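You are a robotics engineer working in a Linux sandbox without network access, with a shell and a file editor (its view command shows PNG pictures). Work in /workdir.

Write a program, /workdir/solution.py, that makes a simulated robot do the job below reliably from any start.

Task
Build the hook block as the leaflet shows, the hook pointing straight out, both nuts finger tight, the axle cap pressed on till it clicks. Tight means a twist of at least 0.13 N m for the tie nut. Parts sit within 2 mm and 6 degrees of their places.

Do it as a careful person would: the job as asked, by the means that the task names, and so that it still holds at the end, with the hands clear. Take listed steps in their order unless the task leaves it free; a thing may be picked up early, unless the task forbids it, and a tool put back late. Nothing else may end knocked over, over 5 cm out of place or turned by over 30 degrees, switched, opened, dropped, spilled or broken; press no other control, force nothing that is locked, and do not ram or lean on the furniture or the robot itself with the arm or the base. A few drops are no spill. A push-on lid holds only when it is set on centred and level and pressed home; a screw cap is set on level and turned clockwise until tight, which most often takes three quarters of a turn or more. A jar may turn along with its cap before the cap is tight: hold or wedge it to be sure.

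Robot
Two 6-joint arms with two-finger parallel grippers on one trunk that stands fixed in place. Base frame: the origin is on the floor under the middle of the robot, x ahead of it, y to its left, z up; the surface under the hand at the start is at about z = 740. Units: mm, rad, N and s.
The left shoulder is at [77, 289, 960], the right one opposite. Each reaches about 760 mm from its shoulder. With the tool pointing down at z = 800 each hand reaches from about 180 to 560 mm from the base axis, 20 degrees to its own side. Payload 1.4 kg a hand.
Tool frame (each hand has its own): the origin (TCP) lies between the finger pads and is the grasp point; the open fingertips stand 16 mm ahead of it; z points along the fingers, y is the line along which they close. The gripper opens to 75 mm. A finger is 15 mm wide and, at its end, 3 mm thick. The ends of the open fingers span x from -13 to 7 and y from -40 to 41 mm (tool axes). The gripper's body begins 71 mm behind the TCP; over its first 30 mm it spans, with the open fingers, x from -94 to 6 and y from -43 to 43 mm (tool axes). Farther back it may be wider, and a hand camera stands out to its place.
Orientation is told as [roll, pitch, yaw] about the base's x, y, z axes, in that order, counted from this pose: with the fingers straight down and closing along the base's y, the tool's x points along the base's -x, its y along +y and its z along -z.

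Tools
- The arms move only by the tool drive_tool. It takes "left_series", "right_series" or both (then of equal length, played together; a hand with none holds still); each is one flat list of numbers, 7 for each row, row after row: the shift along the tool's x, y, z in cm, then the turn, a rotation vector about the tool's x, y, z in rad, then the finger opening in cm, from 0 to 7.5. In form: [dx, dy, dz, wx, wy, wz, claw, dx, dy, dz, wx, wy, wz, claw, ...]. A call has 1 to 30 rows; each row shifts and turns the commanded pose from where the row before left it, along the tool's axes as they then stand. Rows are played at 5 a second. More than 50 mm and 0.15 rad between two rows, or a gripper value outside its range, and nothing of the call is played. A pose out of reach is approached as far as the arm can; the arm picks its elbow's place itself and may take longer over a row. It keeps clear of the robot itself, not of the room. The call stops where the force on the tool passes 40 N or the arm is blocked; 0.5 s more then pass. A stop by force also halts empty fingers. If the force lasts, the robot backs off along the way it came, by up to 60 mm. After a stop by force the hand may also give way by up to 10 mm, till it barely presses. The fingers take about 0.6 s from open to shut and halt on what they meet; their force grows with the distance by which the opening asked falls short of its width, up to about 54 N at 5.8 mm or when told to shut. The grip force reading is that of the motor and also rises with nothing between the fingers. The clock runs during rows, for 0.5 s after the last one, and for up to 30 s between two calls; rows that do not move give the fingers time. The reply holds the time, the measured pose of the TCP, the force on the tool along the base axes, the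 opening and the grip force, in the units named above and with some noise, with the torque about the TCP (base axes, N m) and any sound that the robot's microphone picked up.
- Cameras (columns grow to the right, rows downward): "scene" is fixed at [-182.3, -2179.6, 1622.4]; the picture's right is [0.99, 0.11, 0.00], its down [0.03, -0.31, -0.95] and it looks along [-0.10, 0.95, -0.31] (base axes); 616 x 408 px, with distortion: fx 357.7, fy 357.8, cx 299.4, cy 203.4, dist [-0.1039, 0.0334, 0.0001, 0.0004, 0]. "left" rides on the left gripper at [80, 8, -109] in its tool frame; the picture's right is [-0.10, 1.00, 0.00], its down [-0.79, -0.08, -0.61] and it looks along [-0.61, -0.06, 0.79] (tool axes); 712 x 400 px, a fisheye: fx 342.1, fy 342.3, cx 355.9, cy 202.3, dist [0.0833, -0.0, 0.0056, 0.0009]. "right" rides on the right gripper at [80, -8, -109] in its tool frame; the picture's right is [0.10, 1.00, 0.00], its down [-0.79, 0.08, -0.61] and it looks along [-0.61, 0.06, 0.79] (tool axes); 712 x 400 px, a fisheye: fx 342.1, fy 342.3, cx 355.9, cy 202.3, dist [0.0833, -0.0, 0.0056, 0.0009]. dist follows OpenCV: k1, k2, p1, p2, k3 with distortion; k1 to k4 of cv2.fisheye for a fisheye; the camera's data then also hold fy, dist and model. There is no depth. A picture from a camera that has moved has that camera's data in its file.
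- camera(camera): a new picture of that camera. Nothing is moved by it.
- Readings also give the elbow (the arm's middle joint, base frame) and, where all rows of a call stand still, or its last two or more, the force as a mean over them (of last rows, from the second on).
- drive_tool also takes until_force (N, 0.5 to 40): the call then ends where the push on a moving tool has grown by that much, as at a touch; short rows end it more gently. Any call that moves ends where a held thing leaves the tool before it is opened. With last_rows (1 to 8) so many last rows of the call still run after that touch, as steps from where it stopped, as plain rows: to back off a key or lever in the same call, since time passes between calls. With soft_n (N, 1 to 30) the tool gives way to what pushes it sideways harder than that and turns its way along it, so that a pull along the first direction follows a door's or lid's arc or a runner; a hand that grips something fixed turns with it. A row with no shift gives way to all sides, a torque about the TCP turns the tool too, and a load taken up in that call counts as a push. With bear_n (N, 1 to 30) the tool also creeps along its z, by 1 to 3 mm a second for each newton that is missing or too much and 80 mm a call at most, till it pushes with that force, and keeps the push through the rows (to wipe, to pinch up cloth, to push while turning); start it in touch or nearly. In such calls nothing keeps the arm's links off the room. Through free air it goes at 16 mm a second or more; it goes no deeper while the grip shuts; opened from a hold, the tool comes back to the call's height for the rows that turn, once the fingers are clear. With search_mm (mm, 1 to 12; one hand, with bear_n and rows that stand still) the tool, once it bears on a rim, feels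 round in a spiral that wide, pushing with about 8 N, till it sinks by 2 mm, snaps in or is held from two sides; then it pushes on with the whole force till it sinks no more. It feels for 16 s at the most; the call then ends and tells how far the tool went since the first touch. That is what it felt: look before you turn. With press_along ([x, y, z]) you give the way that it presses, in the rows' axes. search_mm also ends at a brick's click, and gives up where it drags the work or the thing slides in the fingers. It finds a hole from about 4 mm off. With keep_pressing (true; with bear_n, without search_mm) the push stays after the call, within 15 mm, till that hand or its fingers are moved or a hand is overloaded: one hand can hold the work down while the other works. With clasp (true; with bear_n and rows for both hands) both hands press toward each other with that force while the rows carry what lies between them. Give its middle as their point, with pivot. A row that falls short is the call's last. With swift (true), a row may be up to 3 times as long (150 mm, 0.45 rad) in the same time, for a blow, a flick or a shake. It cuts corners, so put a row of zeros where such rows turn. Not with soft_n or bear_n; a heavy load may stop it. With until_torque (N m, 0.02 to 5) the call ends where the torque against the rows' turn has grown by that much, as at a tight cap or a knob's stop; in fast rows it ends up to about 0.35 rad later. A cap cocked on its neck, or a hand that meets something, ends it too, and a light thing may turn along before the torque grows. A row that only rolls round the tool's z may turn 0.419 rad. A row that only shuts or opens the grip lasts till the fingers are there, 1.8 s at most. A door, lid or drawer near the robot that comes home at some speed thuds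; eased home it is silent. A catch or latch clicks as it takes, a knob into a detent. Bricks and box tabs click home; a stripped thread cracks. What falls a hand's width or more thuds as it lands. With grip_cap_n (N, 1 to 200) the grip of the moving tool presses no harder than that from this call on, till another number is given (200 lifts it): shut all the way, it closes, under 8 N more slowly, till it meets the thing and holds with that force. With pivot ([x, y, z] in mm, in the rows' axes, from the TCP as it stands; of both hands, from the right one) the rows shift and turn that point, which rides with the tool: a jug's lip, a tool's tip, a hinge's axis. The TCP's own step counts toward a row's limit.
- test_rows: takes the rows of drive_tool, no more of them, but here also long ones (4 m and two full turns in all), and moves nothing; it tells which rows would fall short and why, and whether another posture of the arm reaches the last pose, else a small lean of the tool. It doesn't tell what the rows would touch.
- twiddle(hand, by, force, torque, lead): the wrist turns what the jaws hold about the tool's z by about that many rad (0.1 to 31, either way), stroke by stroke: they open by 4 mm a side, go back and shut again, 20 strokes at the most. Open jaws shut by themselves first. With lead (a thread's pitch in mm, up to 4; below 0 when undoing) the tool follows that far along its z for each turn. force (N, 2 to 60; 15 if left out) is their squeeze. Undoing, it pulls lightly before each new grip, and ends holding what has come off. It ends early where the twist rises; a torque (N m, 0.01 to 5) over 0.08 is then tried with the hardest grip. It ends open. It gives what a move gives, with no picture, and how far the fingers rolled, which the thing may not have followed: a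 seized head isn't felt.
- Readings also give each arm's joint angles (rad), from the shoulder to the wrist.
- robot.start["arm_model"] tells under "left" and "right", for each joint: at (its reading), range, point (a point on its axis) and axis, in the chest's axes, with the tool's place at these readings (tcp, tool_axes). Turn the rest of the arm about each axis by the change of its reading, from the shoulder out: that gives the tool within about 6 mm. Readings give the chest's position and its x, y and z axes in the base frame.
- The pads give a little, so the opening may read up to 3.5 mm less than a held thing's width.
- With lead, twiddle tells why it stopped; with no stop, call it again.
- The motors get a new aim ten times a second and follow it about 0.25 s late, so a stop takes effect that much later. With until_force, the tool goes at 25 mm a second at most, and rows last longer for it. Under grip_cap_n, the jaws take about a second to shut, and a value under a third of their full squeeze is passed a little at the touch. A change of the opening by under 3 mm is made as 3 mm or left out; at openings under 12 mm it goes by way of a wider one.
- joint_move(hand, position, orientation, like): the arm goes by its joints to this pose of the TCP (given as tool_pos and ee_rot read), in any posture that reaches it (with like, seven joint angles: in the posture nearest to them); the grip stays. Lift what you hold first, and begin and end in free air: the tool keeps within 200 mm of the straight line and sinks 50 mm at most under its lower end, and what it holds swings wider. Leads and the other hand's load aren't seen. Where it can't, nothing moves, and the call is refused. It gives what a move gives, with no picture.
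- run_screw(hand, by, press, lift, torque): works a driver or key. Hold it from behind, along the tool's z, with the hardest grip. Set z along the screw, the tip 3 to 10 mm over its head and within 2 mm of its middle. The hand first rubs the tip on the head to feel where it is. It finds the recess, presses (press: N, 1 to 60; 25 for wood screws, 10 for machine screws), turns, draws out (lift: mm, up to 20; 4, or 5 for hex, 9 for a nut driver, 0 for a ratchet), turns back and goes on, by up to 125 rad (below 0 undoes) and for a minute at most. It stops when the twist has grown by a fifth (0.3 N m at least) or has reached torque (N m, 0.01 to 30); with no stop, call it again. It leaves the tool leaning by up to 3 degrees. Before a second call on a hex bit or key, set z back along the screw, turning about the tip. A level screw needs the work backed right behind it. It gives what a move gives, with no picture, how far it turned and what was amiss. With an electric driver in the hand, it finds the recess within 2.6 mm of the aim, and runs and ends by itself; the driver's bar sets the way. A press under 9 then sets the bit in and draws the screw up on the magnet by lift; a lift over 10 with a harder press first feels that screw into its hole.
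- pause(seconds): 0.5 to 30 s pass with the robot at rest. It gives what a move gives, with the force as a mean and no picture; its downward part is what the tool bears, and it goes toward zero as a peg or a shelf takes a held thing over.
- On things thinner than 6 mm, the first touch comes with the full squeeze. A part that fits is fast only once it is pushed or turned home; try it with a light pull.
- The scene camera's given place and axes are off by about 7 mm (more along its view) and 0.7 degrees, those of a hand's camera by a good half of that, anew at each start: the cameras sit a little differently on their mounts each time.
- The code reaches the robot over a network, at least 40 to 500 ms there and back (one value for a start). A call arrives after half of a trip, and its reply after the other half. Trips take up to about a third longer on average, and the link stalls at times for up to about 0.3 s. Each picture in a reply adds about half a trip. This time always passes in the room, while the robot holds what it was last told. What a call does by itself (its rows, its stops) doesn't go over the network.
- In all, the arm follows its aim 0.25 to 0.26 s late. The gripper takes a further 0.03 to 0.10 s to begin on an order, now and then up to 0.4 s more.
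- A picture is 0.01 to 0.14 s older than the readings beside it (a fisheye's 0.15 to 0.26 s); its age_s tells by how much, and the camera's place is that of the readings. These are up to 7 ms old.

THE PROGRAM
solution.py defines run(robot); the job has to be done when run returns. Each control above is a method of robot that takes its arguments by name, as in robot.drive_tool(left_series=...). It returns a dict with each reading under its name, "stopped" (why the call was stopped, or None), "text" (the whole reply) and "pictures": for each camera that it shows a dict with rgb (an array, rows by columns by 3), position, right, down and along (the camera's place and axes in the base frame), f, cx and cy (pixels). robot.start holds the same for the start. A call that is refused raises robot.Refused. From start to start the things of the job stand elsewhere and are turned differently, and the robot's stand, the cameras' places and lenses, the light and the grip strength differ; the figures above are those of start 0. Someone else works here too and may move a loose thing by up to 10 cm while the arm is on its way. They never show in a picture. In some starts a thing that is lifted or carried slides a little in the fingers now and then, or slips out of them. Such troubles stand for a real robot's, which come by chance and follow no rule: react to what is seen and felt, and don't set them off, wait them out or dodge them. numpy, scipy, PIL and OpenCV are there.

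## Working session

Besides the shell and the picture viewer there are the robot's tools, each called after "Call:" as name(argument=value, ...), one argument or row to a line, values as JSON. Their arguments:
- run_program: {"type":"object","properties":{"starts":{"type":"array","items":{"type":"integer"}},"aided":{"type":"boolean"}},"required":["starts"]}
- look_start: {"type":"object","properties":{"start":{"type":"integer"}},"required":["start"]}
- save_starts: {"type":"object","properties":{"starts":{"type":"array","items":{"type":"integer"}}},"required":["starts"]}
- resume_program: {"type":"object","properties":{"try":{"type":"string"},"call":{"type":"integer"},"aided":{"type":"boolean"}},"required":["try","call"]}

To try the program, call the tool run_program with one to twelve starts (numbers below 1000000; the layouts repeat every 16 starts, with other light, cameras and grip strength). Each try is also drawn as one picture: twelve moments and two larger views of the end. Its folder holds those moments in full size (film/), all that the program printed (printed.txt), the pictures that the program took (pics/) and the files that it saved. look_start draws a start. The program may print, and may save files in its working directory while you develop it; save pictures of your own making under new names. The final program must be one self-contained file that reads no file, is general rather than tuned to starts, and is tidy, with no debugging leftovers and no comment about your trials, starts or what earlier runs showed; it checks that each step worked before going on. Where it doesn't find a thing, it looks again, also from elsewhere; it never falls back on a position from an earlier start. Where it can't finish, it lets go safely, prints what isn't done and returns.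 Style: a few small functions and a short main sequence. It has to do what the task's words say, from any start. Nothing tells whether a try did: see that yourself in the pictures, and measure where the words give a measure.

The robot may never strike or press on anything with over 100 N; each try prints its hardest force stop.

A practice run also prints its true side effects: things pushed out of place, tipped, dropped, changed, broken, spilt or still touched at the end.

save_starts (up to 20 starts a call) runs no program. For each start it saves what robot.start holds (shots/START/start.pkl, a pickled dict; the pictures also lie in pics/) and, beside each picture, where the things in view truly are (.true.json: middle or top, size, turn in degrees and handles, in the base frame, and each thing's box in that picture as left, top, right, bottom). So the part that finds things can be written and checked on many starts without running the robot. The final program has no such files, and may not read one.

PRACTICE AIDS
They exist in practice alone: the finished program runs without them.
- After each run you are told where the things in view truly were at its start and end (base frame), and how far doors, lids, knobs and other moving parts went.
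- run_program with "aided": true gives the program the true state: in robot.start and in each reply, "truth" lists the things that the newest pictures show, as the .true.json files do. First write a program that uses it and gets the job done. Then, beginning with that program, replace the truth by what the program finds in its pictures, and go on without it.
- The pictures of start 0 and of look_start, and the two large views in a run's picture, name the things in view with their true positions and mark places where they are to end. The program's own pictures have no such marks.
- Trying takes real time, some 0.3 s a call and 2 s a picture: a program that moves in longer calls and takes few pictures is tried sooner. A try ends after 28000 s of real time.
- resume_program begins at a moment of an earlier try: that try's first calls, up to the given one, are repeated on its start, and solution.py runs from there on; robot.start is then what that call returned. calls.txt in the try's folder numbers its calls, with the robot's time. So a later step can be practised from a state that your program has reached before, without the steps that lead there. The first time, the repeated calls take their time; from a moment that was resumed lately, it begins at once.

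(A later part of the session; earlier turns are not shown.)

```bash
cd /workdir && ls && wc -l src/*.py dev/*.py && cat src/a_geometry.py src/b_outlines.py
```

```text
__pycache__
dev
pics
runs
shots
solution.py
src
start0
tmp
   78 src/a_geometry.py
   82 src/b_outlines.py
  166 src/c_view.py
  199 src/d_arm.py
   51 src/e_survey.py
  146 src/f_parts.py
   35 src/g_finding.py
   48 src/h_plan.py
   58 dev/base.py
   26 dev/data.py
   40 dev/devlib.py
   28 dev/e1.py
   27 dev/e2.py
   47 dev/fingers.py
   56 dev/fit0.py
   35 dev/fit1.py
   35 dev/fit2.py
   53 dev/fit3.py
   45 dev/fit4.py
   28 dev/hdr.py
    5 dev/show.py
    8 dev/t.py
   27 dev/t_batch.py
   48 dev/t_batch2.py
   24 dev/t_batch3.py
   33 dev/t_batch4.py
   20 dev/t_batch5.py
    9 dev/t_batch6.py
   42 dev/t_bundle.py
   21 dev/t_cal.py
   16 dev/t_det.py
   13 dev/t_err.py
   19 dev/t_hook.py
   30 dev/util.py
   29 dev/x1.py
   20 dev/x2.py
   50 dev/x3.py
   15 dev/x4.py
   13 dev/x5.py
   17 dev/x6.py
 1742 total
"""Builds the hook block on its jig, guided by the two hand cameras.

All places are in the jig's frame, in mm: the origin is on the table under the middle of the
studded cheek, z is up and the hook is to point along -y. Poses are 4 x 4 matrices.
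"""
import dataclasses
import functools
import itertools

import cv2
import numpy as np
from numpy.linalg import inv, norm
from scipy.ndimage import gaussian_filter1d
from scipy.spatial.transform import Rotation


class Trouble(Exception):
    """A step did not work."""


# ---------------------------------------------------------------- poses

def pose(shift=(0, 0, 0), turn=(0, 0, 0)):
    T = np.eye(4)
    T[:3, 3] = shift
    T[:3, :3] = turn if np.ndim(turn) == 2 else cv2.Rodrigues(np.array(turn, float))[0]
    return T


def spin(yaw):
    return pose(turn=(0, 0, yaw))


def carry(T, points):
    return np.asarray(points) @ T[:3, :3].T + T[:3, 3]


def rotvec(T):
    return Rotation.from_matrix(T[:3, :3]).as_rotvec()


def nudged(T, step):
    """T turned about its own origin by step[:3] and shifted by step[3:], in the outer axes."""
    return pose(T[:3, 3] + step[3:], pose(turn=step[:3])[:3, :3] @ T[:3, :3])


def gap(A, B):
    """The step that nudges A to B."""
    return np.r_[rotvec(B @ inv(A)), B[:3, 3] - A[:3, 3]]


def raised(T, height):
    return pose((0, 0, height)) @ T


def unit(v):
    return v / (norm(v, axis=-1, keepdims=True) + 1e-12)


def spread(tilt, yaw, level, height):
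    """The covariance of a step, from its deviations in rad and mm."""
    return np.diag(np.square([tilt, tilt, yaw, level, level, height]))


def distance_to(solid, points):
    """Signed distance from a solid: (pose of its foot, half width, half length, corner radius, height)."""
    T, half_x, half_y, corner, height = solid
    p = carry(inv(T), points)
    x, y = abs(p[..., 0]) - half_x + corner, abs(p[..., 1]) - half_y + corner
    side = np.hypot(x.clip(0), y.clip(0)) + np.maximum(x, y).clip(None, 0) - corner
    end = abs(p[..., 2] - height / 2) - height / 2
    return np.hypot(side.clip(0), end.clip(0)) + np.maximum(side, end).clip(None, 0)


def post(x, y, z, radius, height):
    return pose((x, y, z)), radius, radius, radius, height


# ---------------------------------------------------------------- outlines
# An outline has a row for each edge point: its place, the edge's direction (the inside lies to
# its left in a picture) and the colour step from outside to inside (zeros: any step).

ANY, DARK, LIGHT = (0, 0, 0), (-1, 0, 0), (1, 0, 0)
HOOK_HOLE, AXLE, STUDS = -69.0, 24.0, (-30.0, 78.0)
CHEEK_TOP, AXLE_TOP, STUD_TOP = 16.0, 74.0, 83.0


def edge_points(places, directions, cue):
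    return np.hstack([places, np.broadcast_to(directions, places.shape), np.broadcast_to(cue, places.shape)])


def line(a, b, cue=ANY, step=3):
    a, b = np.array(a, float), np.array(b, float)
    count = max(2, round(norm(b - a) / step))
    return edge_points(a + np.outer((np.arange(count) + .5) / count, b - a), unit(b - a), cue)


def circle(x, y, z, radius, cue=ANY, count=32):
    angle = np.arange(count) * 2 * np.pi / count
    c, s = np.cos(angle), np.sin(angle)
    return edge_points(np.c_[x + radius * c, y + radius * s, z + 0 * c], np.c_[-s, c, 0 * c], cue)


def rectangle(half_x, half_y, corner, z, cue, step=6):
    x, y = half_x - corner, half_y - corner
    return np.vstack([line((s * half_x, -s * y, z), (s * half_x, s * y, z), cue, step) for s in (1, -1)]
                     + [line((s * x, s * half_y, z), (-s * x, s * half_y, z), cue, step / 2) for s in (1, -1)])


def facing(outline, eye):
    """Which points of a level outline lie on the side towards the eye."""
    return ((eye[:2] - outline[:, :2]) * outline[:, [4, 3]] * (1, -1)).sum(1) > 0


def flanks(x, y, low, high, radius, eye, cue=ANY):
    """The two sides of an upright cylinder."""
    away = np.array([x, y, 0]) - eye * (1, 1, 0)
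    if norm(away) < 2 * radius:
        return np.empty((0, 9))
    sine = radius / norm(away)
    right, back = np.cross(unit(away), (0, 0, radius)) * np.sqrt(1 - sine ** 2), unit(away) * radius * sine
    foot, head = (x, y, low) - back, (x, y, high) - back
    return np.vstack([line(foot + right, head + right, cue), line(head - right, foot - right, cue)])


def slab(half_x, half_y, corner, z, near_z, cue, eye):
    """The edges of a plate. Those towards the eye show a little lower than the others."""
    outline = rectangle(half_x, half_y, corner, z, cue)
    outline[facing(outline, eye), 2] = near_z
    return outline


def jig_outline(eye):
    parts = [slab(55.15, 118, 4, 6.8, 1.3, DARK, eye), slab(27.1, 94, 13, 15.5, 14.8, LIGHT, eye),
             circle(0, HOOK_HOLE, 15.4, 7.05, DARK, 16)]
    parts += [circle(x, y, 11.9, 6.7, LIGHT, 12) for x in (-44, 44) for y in (-107, 107)]
    for y, radius, top in (STUDS[0], 5.9, STUD_TOP), (STUDS[1], 5.9, STUD_TOP), (AXLE, 7.9, AXLE_TOP):
        parts += [flanks(0, y, CHEEK_TOP + 8, top - 3, radius, eye), circle(0, y, top + .2, radius - 1.25, ANY, 16)]
    return np.vstack(parts)


JIG_SOLIDS = [(pose(), 55, 118, 3, 8), (pose((0, 0, 8)), 27, 94, 12, 8), post(0, AXLE, 16, 8, AXLE_TOP - 16),
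              *(post(0, y, 16, 6, STUD_TOP - 16) for y in STUDS),
              *(post(x, y, 8, 7.5, 5) for x in (-44, 44) for y in (-107, 107))]


def finger_outline(opening):
    """Both fingers as the hand's camera sees them, in the tool's frame."""
    corners = np.array([(-35.8, .55, -24), (-23.3, .55, -4), (-7.15, .55, 16), (4.3, .55, 16), (4.3, 3.4, 16),
                        (6.5, 6.9, -14.3), (6.5, 14.2, -32), (6.5, 20, -46)]) + (0, opening / 2, 0)
    return np.vstack([line(a, b, DARK, 1.5) for side in (corners[::-1], corners * (1, -1, 1))
                      for a, b in zip(side, side[1:])])


def finger_slices():
    """Points that span one finger, from its inner face outwards, and the gripper's body behind it."""
    levels = [(16, -7.2, 3.4), (-4, -23.3, 5.7), (-14, -29.6, 6.9), (-32, -41, 14.2), (-46, -80, 21), (-56, -90, 27)]
    return np.array([[(x, y, z) for x in (back, 6.5) for y in (0, thick)] for z, back, thick in levels])
```

```bash
cd /workdir && cat src/c_view.py src/d_arm.py
```

```text
# ---------------------------------------------------------------- pictures

CELL = 2
GROUND = np.stack([*np.mgrid[-210:340:CELL, -600:600:CELL], np.full((275, 600), 8.)], -1)


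# Colours are tested on a picture's tint: its colour divided by that of the table's wood.

def grey(red, green, blue):
    return blue > 1.22 * red


def white(red, green, blue):
    return (blue > 1.22 * red) & (red > .8)


def dark(red, green, blue):
    return red < .55


def charcoal(red, green, blue):
    return (blue > 1.22 * red) & (red < .65)


def bronze(red, green, blue):
    return blue < .8 * red


def yellow(red, green, blue):
    return (blue < .68 * green) & (green > .8) & (red < 1.35 * green)


def scarlet(red, green, blue):
    return (red > 1.45 * green) & (blue > .8 * green)


def wooden(red, green, blue):
    return abs(blue - red) < .2 * red


class View:
    """A hand camera's picture, with the camera's pose."""

    def __init__(self, picture, T):
        self.T, self.lens = T, np.array(picture['dist'])
        self.focal = np.array([picture['f'], picture['fy']])
        self.middle = np.array([picture['cx'], picture['cy']])
        rgb = picture['rgb'].astype(np.float32)
        red, green, blue = rgb[::4, ::4].reshape(-1, 3).T
        woody = (red > 1.08 * green) & (green > 1.15 * blue) & (blue > .35 * red) & (red > 70)
        self.wood = np.median(np.c_[red, green, blue][woody], axis=0) if woody.sum() > 200 else np.float32([170, 135, 90])
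        self.rgb = rgb * np.float32(170 / self.wood[0])
        self.tint = cv2.GaussianBlur(rgb / self.wood, (0, 0), .8) + .02
        self.free = np.ones(rgb.shape[:2], np.uint8)

    def project(self, points):
        p = carry(inv(self.T), points)
        r = np.hypot(p[..., :1], p[..., 1:2]) + 1e-9
        angle = np.arctan2(r, p[..., 2:])
        return self.middle + self.focal * p[..., :2] / r * angle * np.polyval([*self.lens[::-1], 1], angle ** 2)

    def on_level(self, pixels, z):
        """Where the rays through these pixels meet the level z."""
        flat = (np.asarray(pixels, float) - self.middle) / self.focal
        angle = r = norm(flat, axis=-1, keepdims=True) + 1e-9
        for _ in range(10):
            angle = r / np.polyval([*self.lens[::-1], 1], angle ** 2)
        rays = np.concatenate([flat / r * np.sin(angle), np.cos(angle)], -1) @ self.T[:3, :3].T
        return self.T[:3, 3] + rays * (self.T[2, 3] - z) / np.maximum(-rays[..., 2:], 1e-3)

    def hide(self, points):
        """Rules out the pixels that a convex body with these corners covers."""
        cv2.fillConvexPoly(self.free, cv2.convexHull(self.project(points).round().astype(np.int32)), 0)

    def contours(self, colour, closing=3):
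        mask = cv2.morphologyEx(colour(*self.tint.transpose(2, 0, 1)) * self.free, cv2.MORPH_CLOSE,
                                np.ones((closing, closing), np.uint8))
        return cv2.findContours(mask, cv2.RETR_EXTERNAL, cv2.CHAIN_APPROX_NONE)[0]

    def ground(self):
        return self.project(GROUND)

    def spots(self, colour, least, most):
        """The pixels in the middle of the patches of a colour whose half width in mm is between these bounds."""
        mask = np.zeros_like(self.free)
        for contour in self.contours(colour, 5):
            small = np.ptp(self.on_level(contour[:, 0], 8), axis=0).max() < 2.5 * most + 20
            cv2.drawContours(mask, [cv2.convexHull(contour) if small else contour], 0, 1, -1)
        depth = CELL * cv2.distanceTransform(self.sample(mask, self.ground), cv2.DIST_L2, 5)
        count, labels = cv2.connectedComponents(np.uint8(depth > least))
        cores = [labels == k for k in range(1, count)]
        return [self.project(GROUND[core].mean(0)) for core in cores if depth[core].max() < most]

    @staticmethod
    def sample(image, pixels):
        return cv2.remap(image, np.atleast_3d(pixels.astype(np.float32)).reshape(len(pixels), -1, 2), None,
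                         cv2.INTER_LINEAR).reshape(pixels.shape[:-1] + image.shape[2:])

    def shows(self, points, solids=()):
        """Which points are in the picture, and hidden neither by the hand nor by one of the solids."""
        seen = self.sample(self.free, self.project(points)) > 0
        sight = points[:, None] + unit(self.T[:3, 3] - points)[:, None] * np.arange(0, 130, 3.)[:, None]
        for solid in solids:
            distance = distance_to(solid, sight)
            seen &= (distance.min(1) > 1.5) | (abs(distance[:, 0]) < 1.5)
        return seen

    def normals(self, T, outline):
        pixels = self.project(carry(T, outline[:, :3]))
        along = unit(self.project(carry(T, outline[:, :3] + .1 * outline[:, 3:6])) - pixels)
        return pixels, along[:, ::-1] * (1, -1)

    def steps(self, pixels, inward, cue, reach):
        """How strong an edge there is at each half pixel along the normals."""
        offsets = np.arange(-reach - 2, reach + 2.1, .5)
        profile = self.sample(self.rgb, pixels[:, None] + offsets[:, None] * inward[:, None])
        slope = 2 * gaussian_filter1d(profile, 1.4, axis=1, order=1)
        return offsets, np.where(cue.any(1)[:, None], (slope * cue[:, None]).sum(2), norm(slope, axis=2) / 1.5)

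    def edges(self, T, outline, reach):
        """The edge nearest to each point of the outline: its pixel, normal and weight."""
        pixels, inward = self.normals(T, outline)
        offsets, strength = self.steps(pixels, inward, outline[:, 6:], reach)
        left, middle, right = strength[:, 2:-4], strength[:, 3:-3], strength[:, 4:-2]
        peaks = np.where((middle >= left) & (middle > right), middle.clip(0), 0)
        best = np.arange(len(pixels)), (np.sqrt(peaks) * np.exp(-.5 * (offsets[3:-3] / reach) ** 2)).argmax(1)
        fine = (left - right)[best] / np.minimum((left - 2 * middle + right)[best], -1e-6) / 4
        found = pixels + (offsets[3:-3][best[1]] + fine.clip(-.5, .5))[:, None] * inward
        return found, inward, ((peaks[best] - 2) / 8).clip(0, 1)

    def slide(self, T, outline, reach):
        """The pose shifted across the line of sight to where the outline matches best."""
        pixels, inward = self.normals(T, outline)
        grid = np.arange(-reach, reach + .1, 1 if reach < 12 else 2)
        shifts = np.stack(np.meshgrid(grid, grid), -1).reshape(-1, 2)
        places = pixels[:, None] + shifts
        slope = (self.sample(self.rgb, places + inward[:, None]) - self.sample(self.rgb, places - inward[:, None])) / 2
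        cue = outline[:, None, 6:]
        strength = np.where(cue.any(2), (slope * cue).sum(2), norm(slope, axis=2) / 1.5)
        match = np.tanh(strength.clip(0) / 15).mean(0) * (1 - .1 * (shifts ** 2).sum(1) / reach ** 2)
        middle = carry(T, outline[:, :3].mean(0))
        return pose(self.on_level(self.project(middle) + shifts[match.argmax()], middle[2]) - middle) @ T

    def fit(self, shape, guess, doubt, solids=(), search=0, start=None, reaches=(4, 3, 2, 1.5, 1.5)):
        """Fits a shape's pose. Returns it, the share of its edges that match, and what the picture tells of it."""
        T = guess if start is None else start
        outline = shape(carry(inv(T), self.T[:3, 3]))
        outline = outline[self.shows(carry(T, outline[:, :3]), solids)]
        if len(outline) < 12:
            return guess, 0., np.zeros((6, 6))
        if search:
            return self.fit(shape, guess, doubt, solids, 0, self.slide(T, outline, search), reaches)
        trust = inv(doubt)
        for reach in reaches:
            found, inward, weight = self.edges(T, outline, reach)
            for _ in range(2):
                trials = np.array([carry(nudged(T, step), outline[:, :3]) for step in np.eye(7, 6, -1) * 1e-4])
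                miss = ((self.project(trials) - found) * inward).sum(2)
                slope, miss = (miss[1:] - miss[0]) * 1e4, miss[0]
                weighted = slope * weight / (1 + (3 * miss / reach) ** 2) / reach ** 2
                told = weighted @ slope.T
                T = nudged(T, -np.linalg.solve(told + trust, weighted @ miss + trust @ gap(guess, T)))
        return T, (weight * np.exp(-miss ** 2)).sum() / (len(miss) + 4), told


# ---------------------------------------------------------------- arms

DOWN = pose(turn=np.diag([-1., 1, -1]))
JOINTS = [0, 1, 3, 4, 5, 6]
TIP = 16.0
OPEN = 75.0
TRAVEL_HEIGHT = 155.0


class Arm:
    """An arm and its camera. Its readings are off; a Kalman filter learns by how much from views of the jig.

    The filter's state: a step of the base (6), a step of the flange (6), the joints' offsets (6),
    their give under weight (6) and their play at the moment (6).
    """
    PLAY = .004
    DOUBT = np.diag(np.square([.008, .008, .08, 40, 40, 5] + [.006] * 3 + [1] * 3 + [.02, .03, .04, .06, .04, .06]
                              + [0, .02, .02, .02, .02, 0] + [PLAY] * 6))

    def __init__(self, robot, side):
        self.robot, self.side, self.sign = robot, side, 1 if side == 'left' else -1
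        model, chest = robot.start['arm_model'][side], np.array(robot.start['chest position'])
        self.zero, self.range = np.array(model['at'])[JOINTS], np.array(model['range'])[JOINTS] + (.1, -.1)
        self.axes, self.points = unit(np.array(model['axis'])[JOINTS]), np.array(model['point'])[JOINTS] + chest
        self.flange = pose(model['tcp'] + chest, Rotation.from_matrix(np.transpose(model['tool_axes'])).as_matrix())
        self.mount = pose((80, 8 * self.sign, -109),
                          Rotation.from_euler('xyz', [-37.7, 0, 90 + 5.6 * self.sign], degrees=True).as_matrix())
        self.base = pose((0, 0, -740))
        self.state, self.doubt = np.zeros(30), self.DOUBT
        self.opening = OPEN
        self.take(robot.start)
        self.q_seen = self.q

    def take(self, reply):
        """Keeps the readings of a reply."""
        self.reply = reply
        turn = Rotation.from_euler('xyz', reply[self.side + '_ee_rot']).as_matrix()
        self.reading = pose(reply[self.side + '_tool_pos'], turn) @ DOWN
        self.q = np.array(reply[self.side + '_joint angles'])[JOINTS]
        self.width = reply[self.side + '_gripper_width']

    def chain(self, q):
        """The tool's pose as it would be read at these joint angles, and how it moves with each joint."""
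        turns = Rotation.from_rotvec(((q - self.zero)[..., None] * self.axes).reshape(-1, 3)).as_matrix()
        links = np.tile(np.eye(4), q.shape + (1, 1))
        links[..., :3, :3] = turns.reshape(q.shape + (3, 3))
        links[..., :3, 3] = self.points - np.einsum('...jab,jb->...ja', links[..., :3, :3], self.points)
        for j in range(1, 6):
            links[..., j, :, :] = links[..., j - 1, :, :] @ links[..., j, :, :]
        T = links[..., 5, :, :] @ self.flange
        axes = np.einsum('...jab,jb->...ja', links[..., :3, :3], self.axes)
        points = np.einsum('...jab,jb->...ja', links[..., :3, :3], self.points) + links[..., :3, 3]
        return T, np.concatenate([axes, np.cross(axes, T[..., None, :3, 3] - points)], -1)

    def true_pose(self, q, state=None):
        s = self.state if state is None else state
        T, motion = self.chain(q)
        weight = T[..., None, :3, :3] @ (-40, 0, -110)
        lever = (motion[..., 3:] + np.cross(motion[..., :3], weight))[..., 2] / 400
        fading = np.exp(-norm(q - self.q_seen, axis=-1, keepdims=True))
        true = self.chain(q + s[12:18] + s[18:24] * lever + s[24:] * fading)[0]
        return nudged(self.base, s[:6]) @ true @ pose(s[9:12], s[6:9])

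    def tool(self, q=None, reading=None):
        """Where the tool truly is."""
        q, reading = (self.q, self.reading) if q is None else (q, reading)
        return self.true_pose(q) @ inv(self.chain(q)[0]) @ reading

    def solve(self, goals):
        """Joint angles for each of these tool poses, and whether they reach it."""
        goals = np.asarray(goals)
        away = carry(inv(self.base), goals[..., :3, 3]) - self.points[0]
        q = np.arctan2(away[..., 1:2], away[..., :1]) * (1, 0, 0, 0, 0, 0) + (0, .6, 1.5, 1, 1.57, 0)
        scale = np.repeat([1, 1 / 200], 3)
        for _ in range(25):
            T = self.true_pose(q)
            turns = Rotation.from_matrix((goals @ inv(T))[..., :3, :3].reshape(-1, 3, 3)).as_rotvec()
            miss = np.concatenate([turns.reshape(away.shape), (goals - T)[..., :3, 3]], -1)
            if abs(miss * scale).max() < 1e-4:
                break
            motion = self.chain(q)[1] * scale
            miss = (miss.reshape(-1, 3) @ self.base[:3, :3]).reshape(q.shape) * scale
            step = np.linalg.solve(motion @ motion.swapaxes(-1, -2) + 1e-3 * np.eye(6), motion @ miss[..., None])[..., 0]
            q = np.clip(q + step / np.maximum(1, 2 * abs(step).max(-1, keepdims=True)), *self.range.T)
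        return q, norm(self.true_pose(q) - goals, axis=(-1, -2)) < .3

    def learn(self, view, q, solids):
        """Fits the jig in a view taken at q; corrects the view and the filter. Returns how well it matched."""
        fading = np.r_[np.ones(24), np.full(6, np.exp(-norm(q - self.q_seen) - .05))]
        self.state, self.q_seen = self.state * fading, q
        self.doubt = self.doubt * np.outer(fading, fading) + np.diag((1 - fading ** 2) * self.PLAY ** 2)
        before = self.true_pose(q)
        effect = np.array([gap(np.eye(4), before @ inv(self.true_pose(q, self.state + step)))
                           for step in np.eye(30) * 1e-5]).T * 1e5
        doubt = effect @ self.doubt @ effect.T + spread(3e-4, 3e-4, .1, .1)
        search = int(np.clip(4 * np.sqrt(doubt[3, 3] + doubt[4, 4]), 8, 40))
        reaches = (12, 8, 6, 4, 3, 2, 1.5, 1.5) if search > 15 else (5, 4, 3, 2, 1.5, 1.5)
        T, match, told = view.fit(jig_outline, np.eye(4), doubt, solids, search, reaches=reaches)
        if match > .35:
            gain = self.doubt @ effect.T
            self.state = self.state + gain @ np.linalg.solve(doubt, gap(np.eye(4), T))
            self.doubt = self.doubt - gain @ told @ inv(np.eye(6) + doubt @ told) @ gain.T
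            view.T = inv(T) @ view.T
        return match

    def find_fingers(self, pictures):
        """Learns from the fingers' outlines where the camera sits on the hand."""
        shifts = []
        for picture in pictures:
            view = View(picture, DOWN @ self.mount)
            fits = [view.fit(lambda eye: finger_outline(OPEN), DOWN, spread(.004, .004, 6, 6), search=30,
                             start=raised(DOWN, z), reaches=(6, 4, 3, 2, 1.5)) for z in (-10, -3, 3, 10)]
            shifts.append(max(fits, key=lambda fit: fit[1])[:2])
        shifts = [gap(DOWN, T) for T, match in shifts if match > .9 * max(match for _, match in shifts)]
        self.mount = inv(nudged(DOWN, np.mean(shifts, axis=0))) @ DOWN @ self.mount

    def view(self, picture, tool, width):
        """A picture as a view, with the hand's own pixels marked."""
        view = View(picture, tool @ self.mount)
        slices = finger_slices() + (0, width / 2, 0)
        pieces = [np.vstack(pair) * (1, side, 1) for pair in zip(slices, slices[1:]) for side in (1, -1)]
        pieces.append([(x, y, z) for x in (-90, 7) for y in (-50, 0, 50) for z in (-60, -75)])
        for piece in pieces:
            view.hide(carry(tool, piece))
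        view.free = cv2.erode(view.free, np.ones((7, 7), np.uint8), borderValue=0)
        return view

    def drive(self, goals, pace=32, rest=2, **options):
        """Drives through these poses, given as they would be read. Returns why it stopped early, if it did."""
        rows, at = [], self.reading
        for goal in goals:
            shift, turn = (inv(at) @ goal)[:3, 3], rotvec(inv(at) @ goal)
            count = int(max(norm(shift), norm(turn) * 280) / pace) + 1
            rows += [[*(shift @ pose(turn=turn * k / count)[:3, :3] / count / 10), *(turn / count)] for k in range(count)]
            at = goal
        rows += [[0] * 6] * rest
        for first in range(0, len(rows), 30):
            series = [float(value) for row in rows[first:first + 30] for value in (*row, self.opening / 10)]
            self.take(self.robot.drive_tool(**{self.side + '_series': series}, **options))
            if self.reply['stopped']:
                break
        return self.reply['stopped']

    def as_read(self, T):
        return self.chain(self.solve(T)[0])[0]

    def settle(self, goal, within):
        for _ in range(3):
            if norm(gap(self.reading, goal) * (150, 150, 150, 1, 1, 1)) < within or self.drive([goal]):
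                break

    def go(self, T, within=.8, pace=32):
        """Goes straight to a true pose."""
        goal = self.as_read(T)
        if not self.drive([goal], pace):
            self.settle(goal, within)

    def shift(self, by, pace=8, **options):
        """Shifts the tool from where it was last sent."""
        return self.drive([self.as_read(pose(by) @ self.tool())], pace, **options)

    def jaws(self, opening, force=None):
        self.opening = opening
        self.drive([], rest=7 if force else 3, **({'grip_cap_n': force} if force else {}))

    def heading(self, place):
        """The direction from the shoulder to a place."""
        x, y = place[:2] - carry(self.base, self.points[0])[:2]
        return np.arctan2(y, x)

    def drawn_in(self, T, elbow=.85):
        """A pose drawn in towards the shoulder as far as the arm needs, and the joint angles for it."""
        outward = spin(self.heading(T[:3, 3]))[:3, 0]
        poses = [pose(-far * outward) @ T for far in range(0, 200, 10)]
        q, reached = self.solve(poses)
        first = (reached & (q[:, 2] > elbow)).argmax()
        return poses[first], q[first]

    def travel(self, T, within=1.2):
        """Goes to a true pose by way of the travelling height."""
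        goal = self.as_read(T)
        first, last = (self.drawn_in(raised(end, max(0, TRAVEL_HEIGHT - end[2, 3])), .3)[1] for end in (self.tool(), T))
        way = self.chain(np.linspace(first, last, int(abs(last - first).max() / .3) + 2))[0]
        way[:, 2, 3] = np.linspace(way[0, 2, 3], way[-1, 2, 3], len(way))
        if self.drive([*way, goal]):
            raise Trouble('the arm was stopped on its way')
        self.settle(goal, within)

    def snap(self):
        """A picture, with the readings that belong to it."""
        return self.robot.camera(camera=self.side)['pictures'][self.side], self.q, self.reading

    def look(self):
        return self.view(self.snap()[0], self.tool(), self.width)

    def park(self):
        self.travel(self.base @ pose((220, 470 * self.sign, 960)) @ DOWN, within=20)
```

```bash
cd /workdir && cat src/e_survey.py src/f_parts.py src/g_finding.py src/h_plan.py
```

```text
# ---------------------------------------------------------------- the jig and the arms' calibration

def hand_pose(x, y, z, yaw=0., tilt=0.):
    """A tool pose. With no yaw the fingers close along y; a tilt points them ahead."""
    return pose((x, y, z)) @ spin(yaw) @ pose(turn=(0, -tilt, 0)) @ DOWN


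def long_axis(points):
    """The middle, heading, length and width of the level box round some points."""
    middle, sides, angle = cv2.minAreaRect(np.float32(points[:, :2]))
    return middle, np.radians(angle) - (sides[0] > sides[1]) * np.pi / 2, max(sides), min(sides)


def spot_jig(view):
    """The jig's most likely pose in a view that is not yet calibrated, and how well it matches."""
    best = np.eye(4), 0.
    for contour in view.contours(yellow, 13):
        middle, heading, length, width = long_axis(view.on_level(contour[:, 0], CHEEK_TOP))
        for flip in (0, np.pi) if 150 < length < 230 and 30 < width < 90 else ():
            fit = view.fit(jig_outline, pose((*middle, 0)) @ spin(heading + flip), spread(.06, .06, 15, 12),
                           search=16, reaches=(10, 8, 6, 4, 3, 2, 1.5))
            best = max(best, fit[:2], key=lambda fit: fit[1])
    return best


def calibrate(arm):
    """Looks over the arm's side of the table, finds the jig and calibrates the arm on it. Returns the views."""
    shots = []
    for x, y, tilt in (220, 420, 0), (230, 110, 0), (350, -20, 0), (470, 70, .3), (480, 370, .3), (360, 400, 0):
        arm.travel(arm.drawn_in(arm.base @ hand_pose(x, y * arm.sign, 950, 0, tilt))[0], within=20)
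        shots.append(arm.snap())
    arm.find_fingers([picture for picture, _, _ in shots])
    spots = [spot_jig(arm.view(picture, arm.tool(q, reading), OPEN)) for picture, q, reading in shots]
    order = np.argsort([-match for _, match in spots])
    jig, match = spots[order[0]]
    if match < .5:
        raise Trouble('the jig was not found')
    arm.base = inv(pose(jig[:3, 3] * (1, 1, 0)) @ spin(rotvec(jig)[2])) @ arm.base
    for picture, q, reading in (shots[k] for k in order):
        arm.learn(arm.view(picture, arm.tool(q, reading), OPEN), q, JIG_SOLIDS)
    for yaw, tilt in (-1.4, 0), (0, .35), (1.4, 0):
        stand = hand_pose(0, 0, 170, arm.heading(np.zeros(2)) + yaw, tilt) @ pose((25 + 100 * tilt, 0, 0))
        arm.travel(arm.drawn_in(stand)[0], within=20)
        shots.append(arm.snap())
        arm.learn(arm.view(shots[-1][0], arm.tool(), OPEN), arm.q, JIG_SOLIDS)
    arm.doubt = arm.DOUBT / 4
    for picture, q, reading in (shots[k] for k in (7, 6, 8, *order)):
        arm.learn(arm.view(picture, arm.tool(q, reading), OPEN), q, JIG_SOLIDS)
    return [arm.view(picture, arm.tool(q, reading), OPEN) for picture, q, reading in shots]


# ---------------------------------------------------------------- parts
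# A part's frame has its origin at the lowest point of its axis, as it sits in the block.

HOOK = np.array([(0, -22, 6), (0, -32, 6), (-.5, -42, 6), (-4.5, -52, 6), (-11, -60, 6.8), (-16, -66, 7.2),
                 (-18.2, -73, 7.2), (-16, -82, 7.2), (-9, -88.5, 7), (0, -90.6, 6.8), (9.5, -88.5, 6.3),
                 (16.5, -82, 5.6), (19.7, -74, 4.8), (19.5, -66, 4)])
CHEEK_HOLES = (HOOK_HOLE, 7.05), (STUDS[0], 6.5), (AXLE, 8.5), (STUDS[1], 6.5)


def ring_outline(eye, radius, bore, height, cue):
    top, bottom = (circle(0, 0, z, radius, cue, int(20 + 1.2 * radius)) for z in (height - .5, .5))
    top[facing(top, eye), 6:] = ANY
    sides = flanks(0, 0, 1, height - 1, radius, eye, cue)
    hole = circle(0, 0, height - .3, bore, DARK if cue == ANY else ANY, 28)
    return np.vstack([top, bottom[facing(bottom, eye)], sides, hole[:28 * bool(bore)]])


def washer_outline(eye):
    rim, hole = circle(0, 0, 2.7, 19, (0, 0, 1), 48), circle(0, 0, 2.7, 8.4, (0, 0, -1), 24)
    rim[facing(rim, eye), 2] = 2
    hole[~facing(hole, eye), 2] = 1.5
    return np.vstack([rim, hole])


def sheave_outline(eye):
    top, bottom = (circle(0, 0, z, 41.8, DARK, 72) for z in (15.5, .5))
    return np.vstack([top[~facing(top, eye)], bottom[facing(bottom, eye)], circle(0, 0, 15.7, 12.5, ANY, 32),
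                      circle(0, 0, 16, 20, ANY, 24), circle(0, 0, 16, 33.8, ANY, 32)])


def nut_outline(eye):
    corners = circle(0, 0, 11.5, 10.9, count=6)[:, :3]
    top = [line(a, b, ANY, 2) for a, b in zip(corners, np.roll(corners, -1, 0))]
    return np.vstack([*top, circle(0, 0, 11.7, 6.3, DARK, 24)])


def crosshead_outline(eye):
    middle, half = np.array([0, 0, 28]), np.array([14.9, 20.8, 20.4])
    normals = np.vstack([np.eye(3), -np.eye(3)])
    lit = normals @ (eye - middle) > abs(normals) @ half
    parts = []
    for front, back in itertools.product(normals[lit], normals[~lit]):
        centre, along = middle + (front + back) * half, np.cross(front, back) * half
        if along.any():
            parts.append(line(centre - along * .9, centre + along * .9, DARK))
    parts += [circle(0, 0, z, 6.6, LIGHT, 24) for z, seen in ((55, lit[2]), (1, lit[5])) if seen]
    spine = np.c_[HOOK[:, :2], np.full(len(HOOK), 28)]
    along = unit(np.gradient(spine, axis=0))
    aside = unit(np.cross(along, eye - spine)) * HOOK[:, 2:]
    parts += [edge_points(spine + side * aside, side * along, (0, -1, 0))[3:] for side in (1, -1)]
    return np.vstack(parts)


def cheek_outline(eye):
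    return np.vstack([slab(27, 94, 13, 7.5, 1, (0, 0, -1), eye),
                      *(circle(0, y, 7.6, radius, DARK, 24) for y, radius in CHEEK_HOLES)])


def ring(radius, z):
    return circle(0, 0, z, radius, count=12)[:, :3]


def grip(z, tilt=0., x=0., y=0., yaw=0.):
    """The tool's pose on a part, with the lowest corner of the fingertips at the height z."""
    return (pose((x, y, z + 4.5 * abs(np.sin(tilt)))) @ spin(yaw) @ pose(turn=(0, -tilt, 0)) @ DOWN
            @ pose((1 if tilt else 1.4, 0, -TIP)))


def lying(height, turn=(0, 0, 0), anchor=(0, 0, 0)):
    """How a part lies: turned so, with a point of it at this height."""
    return pose((0, 0, height), turn) @ pose(-np.array(anchor))


TILTS = (0, .2, .4, .6, .75, -.25)
ROUND = np.array([spin(k * np.pi / 12) for k in range(24)])


@dataclasses.dataclass(eq=False)
class Kind:
    """A kind of part."""
    name: str
    count: int
    bodies: list      # its solids
    outline: object
    spot: tuple       # the colour and the bounds on the half width of its patch, and the point in the middle of that
    marks: list       # colours, with the points that show them
    ways: list        # the ways it lies, before a turn about the upright
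    grips: list
    width: float      # the fingers' opening on it
    force: float
    alike: np.ndarray  # the turns that leave it the same
    wobble: float = .004  # by how much it may lean otherwise than those ways

    def solids(self, T):
        return [(T @ body[0], *body[1:]) for body in self.bodies]


WASHER = Kind('washer', 3, [post(0, 0, 0, 19, 3)], washer_outline, (white, 11, 26, (0, 0, 3)),
              [(white, ring(11.5, 3)), (white, ring(16.5, 3))],
              [lying(0), lying(16), lying(5, (.25, 0, 0)), lying(10, (.55, 0, 0))],
              [grip(z, tilt) for z in (0, -4) for tilt in TILTS], 38, 25, ROUND, .15)
BUSH = Kind('bush', 2, [post(0, 0, 0, 12, 16)], functools.partial(ring_outline, radius=11.9, bore=8.5, height=16, cue=ANY),
            (bronze, 7, 22, (0, 0, 8)), [(bronze, ring(10, 16)), (bronze, ring(9, 7))], [lying(0)],
            [grip(3, tilt) for tilt in TILTS], 24, 25, ROUND)
SHEAVE = Kind('sheave', 2, [post(0, 0, 0, 42, 16)], sheave_outline, (grey, 35, 56, (0, 0, 12)),
              [(grey, ring(37, 16)), (grey, ring(24, 16))], [lying(0)],
              [grip(9, tilt, y=y) for y in (25, -25) for tilt in (0, .2, .4, .55)], 32.5, 60, ROUND)
SPACER = Kind('spacer', 2, [post(0, 0, 0, 10, 42)], functools.partial(ring_outline, radius=9.9, bore=6.4, height=42, cue=ANY),
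              (grey, 6, 19, (0, 0, 42)), [(grey, ring(8.3, 42)), (dark, ring(2, 42))], [lying(0)],
              [grip(22, tilt) for tilt in TILTS], 20, 25, ROUND)
CROSSHEAD = Kind('crosshead', 1, [(pose((0, 0, 7.5)), 15, 21, 1, 41), post(0, 0, 0, 7, 56),
                                  (pose((0, -36, 22)), 6, 15, 1, 12), post(0, -73, 21, 25, 14)],
                 crosshead_outline, (scarlet, 13, 36, (0, -68, 28)),
                 [(scarlet, np.c_[HOOK[4:, :2], [28] * 10]), (dark, ring(12, 17) * (1, 1.4, 1)), (dark, ring(12, 39) * (1, 1.4, 1))],
                 [lying(height, Rotation.from_euler('yx', (roll, dip)).as_matrix(), (0, 0, 28)) for height, roll, dip in
                  ((28.6, 0, .25), (36.5, 0, 0), (28.6, np.pi, .25), (18, 1.57, -.15), (18, -1.57, -.15))],
                 [grip(26, tilt, y=-7, yaw=yaw) for yaw in (np.pi / 2, -np.pi / 2) for tilt in (0, .2, .4, -.25)],
                 30, 60, ROUND[:1], .15)
CHEEK = Kind('drilled cheek', 1, [(pose(), 27, 94, 12, 8)], cheek_outline, (yellow, 18, 40, (0, 0, 8)),
             [(yellow, rectangle(20, 84, 8, 8, ANY, 20)[:, :3]), (dark, np.array([(0, y, 8) for y, _ in CHEEK_HOLES]))],
             [lying(0), lying(16)],
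             [grip(0, tilt, yaw=yaw) for yaw in (np.pi / 2, -np.pi / 2) for tilt in (0, .2, .4)], 54, 60, ROUND[:1])
NUT = Kind('nut', 2, [post(0, 0, 0, 11, 12)], nut_outline, (grey, 6, 17, (0, 0, 12)), [(grey, ring(8, 12))], [lying(0)],
           [grip(2, tilt) for tilt in TILTS], 19, 25, ROUND[::4])
CAP = Kind('axle cap', 1, [post(0, 0, 0, 13, 13)], functools.partial(ring_outline, radius=12.8, bore=0, height=12.5, cue=DARK),
           (charcoal, 8, 21, (0, 0, 12)), [(charcoal, ring(9, 13)), (charcoal, ring(3, 13))], [lying(0)],
           [grip(2, tilt) for tilt in TILTS], 26, 25, ROUND)
KINDS = WASHER, BUSH, SHEAVE, SPACER, CROSSHEAD, CHEEK, NUT, CAP


@dataclasses.dataclass(eq=False)
class Part:
    """A part that has been seen: where it is, how well it matched and in which patch of which view."""
    kind: Kind
    T: np.ndarray
    score: float = 0.
    view: View = None
    pixel: np.ndarray = None

    def solids(self):
        return self.kind.solids(self.T)

    def middle(self):
        return carry(self.T, self.kind.spot[3])


# ---------------------------------------------------------------- finding things

def colour_match(view, kind, poses):
    """For each pose, the share of the kind's marks that show their colour."""
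    shares = []
    for colour, points in kind.marks:
        pixels = view.project(points @ poses[:, :3, :3].swapaxes(1, 2) + poses[:, None, :3, 3])
        free = view.sample(view.free, pixels)
        shares.append((colour(*view.sample(view.tint, pixels).transpose(2, 0, 1)) * free).sum(1) / (free.sum(1) + .5))
    return np.mean(shares, axis=0)


def match(view, kind, guess, doubt, solids=(), search=5):
    """A part of this kind fitted to a view."""
    T, edges, told = view.fit(kind.outline, guess, doubt, solids, search)
    return Part(kind, T, edges * colour_match(view, kind, T[None])[0], view)


def sightings(view, kind, solids):
    """What in a view might be a part of this kind."""
    colour, least, most, middle = kind.spot
    for pixel in view.spots(colour, least, most):
        tries = []
        for way in kind.ways:
            poses = (ROUND[:1] if len(kind.alike) == 24 and way[2, 2] == 1 else ROUND[:24 // len(kind.alike)] if way[2, 2] == 1 else ROUND) @ way
            centres = poses[:, :3, :3] @ middle + poses[:, :3, 3]
            place = view.on_level(pixel, centres[0, 2])
            poses[:, :3, 3] += place - centres
            shares = colour_match(view, kind, poses)
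            if shares.max() > .4 and view.shows(place[None], solids)[0]:
                doubt = spread(kind.wobble, .2, 6, .3 + 15 * kind.wobble)
                tries += [match(view, kind, poses[k], doubt, solids) for k in np.argsort(-shares)[:2]]
        for part in tries:
            part.pixel = pixel
        yield from sorted(tries, key=lambda part: -part.score)[:1]
# ---------------------------------------------------------------- planning

TABLE = (pose((0, 0, -50)), 2000, 2000, 0, 50)
HOVER = 45.0


def hand_points(openings):
    """Points on the underside of the hand, with the fingers at these openings."""
    slices = finger_slices()
    layers = [a + (b - a) * share for a, b in zip(slices, slices[1:]) for share in (0, .25, .5, .75)]
    finger = np.vstack([np.linspace(layer[k], layer[k + 2], int((layer[2, 0] - layer[0, 0]) / 10) + 2)
                        for layer in layers for k in (0, 1)])
    body = itertools.product(range(-94, 7, 10), range(-45, 46, 10), [-58])
    back = itertools.product([-94], (-45, 0, 45), (-100, -170, -230))
    camera = itertools.product((60, 73, 86, 100), range(-26, 27, 13), (-95, -140))
    return np.vstack([(finger + (0, opening / 2, 0)) * (1, side, 1) for opening in openings for side in (1, -1)]
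                     + [*body, *back, *camera])


def crowding(tools, openings, solids):
    """A cost for how near the hand is to the solids at each tool pose; endless where it would hit one."""
    points = hand_points(openings) @ tools[:, :3, :3].swapaxes(1, 2) + tools[:, None, :3, 3] + (0, 0, 3)
    cost = np.zeros(len(tools))
    for solid in solids:
        near = distance_to(solid, tools[:, :3, 3]) < 150
        room = distance_to(solid, points[near]).min(1)
        cost[near] += np.where(room < 1.5, np.inf, 2 * np.exp(-room / 4))
    return cost


def strain(arm, tools, rise):
    """A cost for how awkward each tool pose, and one so much higher, is for the arm; endless out of reach."""
    q, reached = arm.solve([tools, raised(tools, rise)])
    spare = np.minimum(q - arm.range[:, 0], arm.range[:, 1] - q) - (0, 0, .25, 0, 0, .1)
    cost = np.exp(-spare / .12).sum(-1).mean(0) + 3 * (1 + tools[:, 2, 2])
    return np.where(reached.all(0) & (spare.min(-1) > 0).all(0), cost, np.inf)


def rate(arm, tools, openings, solids, rise):
    shape, tools = tools.shape[:-2], tools.reshape(-1, 4, 4)
    cost = np.where(tools[:, 2, 2] < -.4, 0., np.inf)
    for measure in (lambda some: strain(arm, some, rise), lambda some: crowding(some, openings, solids)):
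        open_ = np.isfinite(cost)
        if open_.any():
            cost[open_] += measure(tools[open_])
    return cost.reshape(shape)
```

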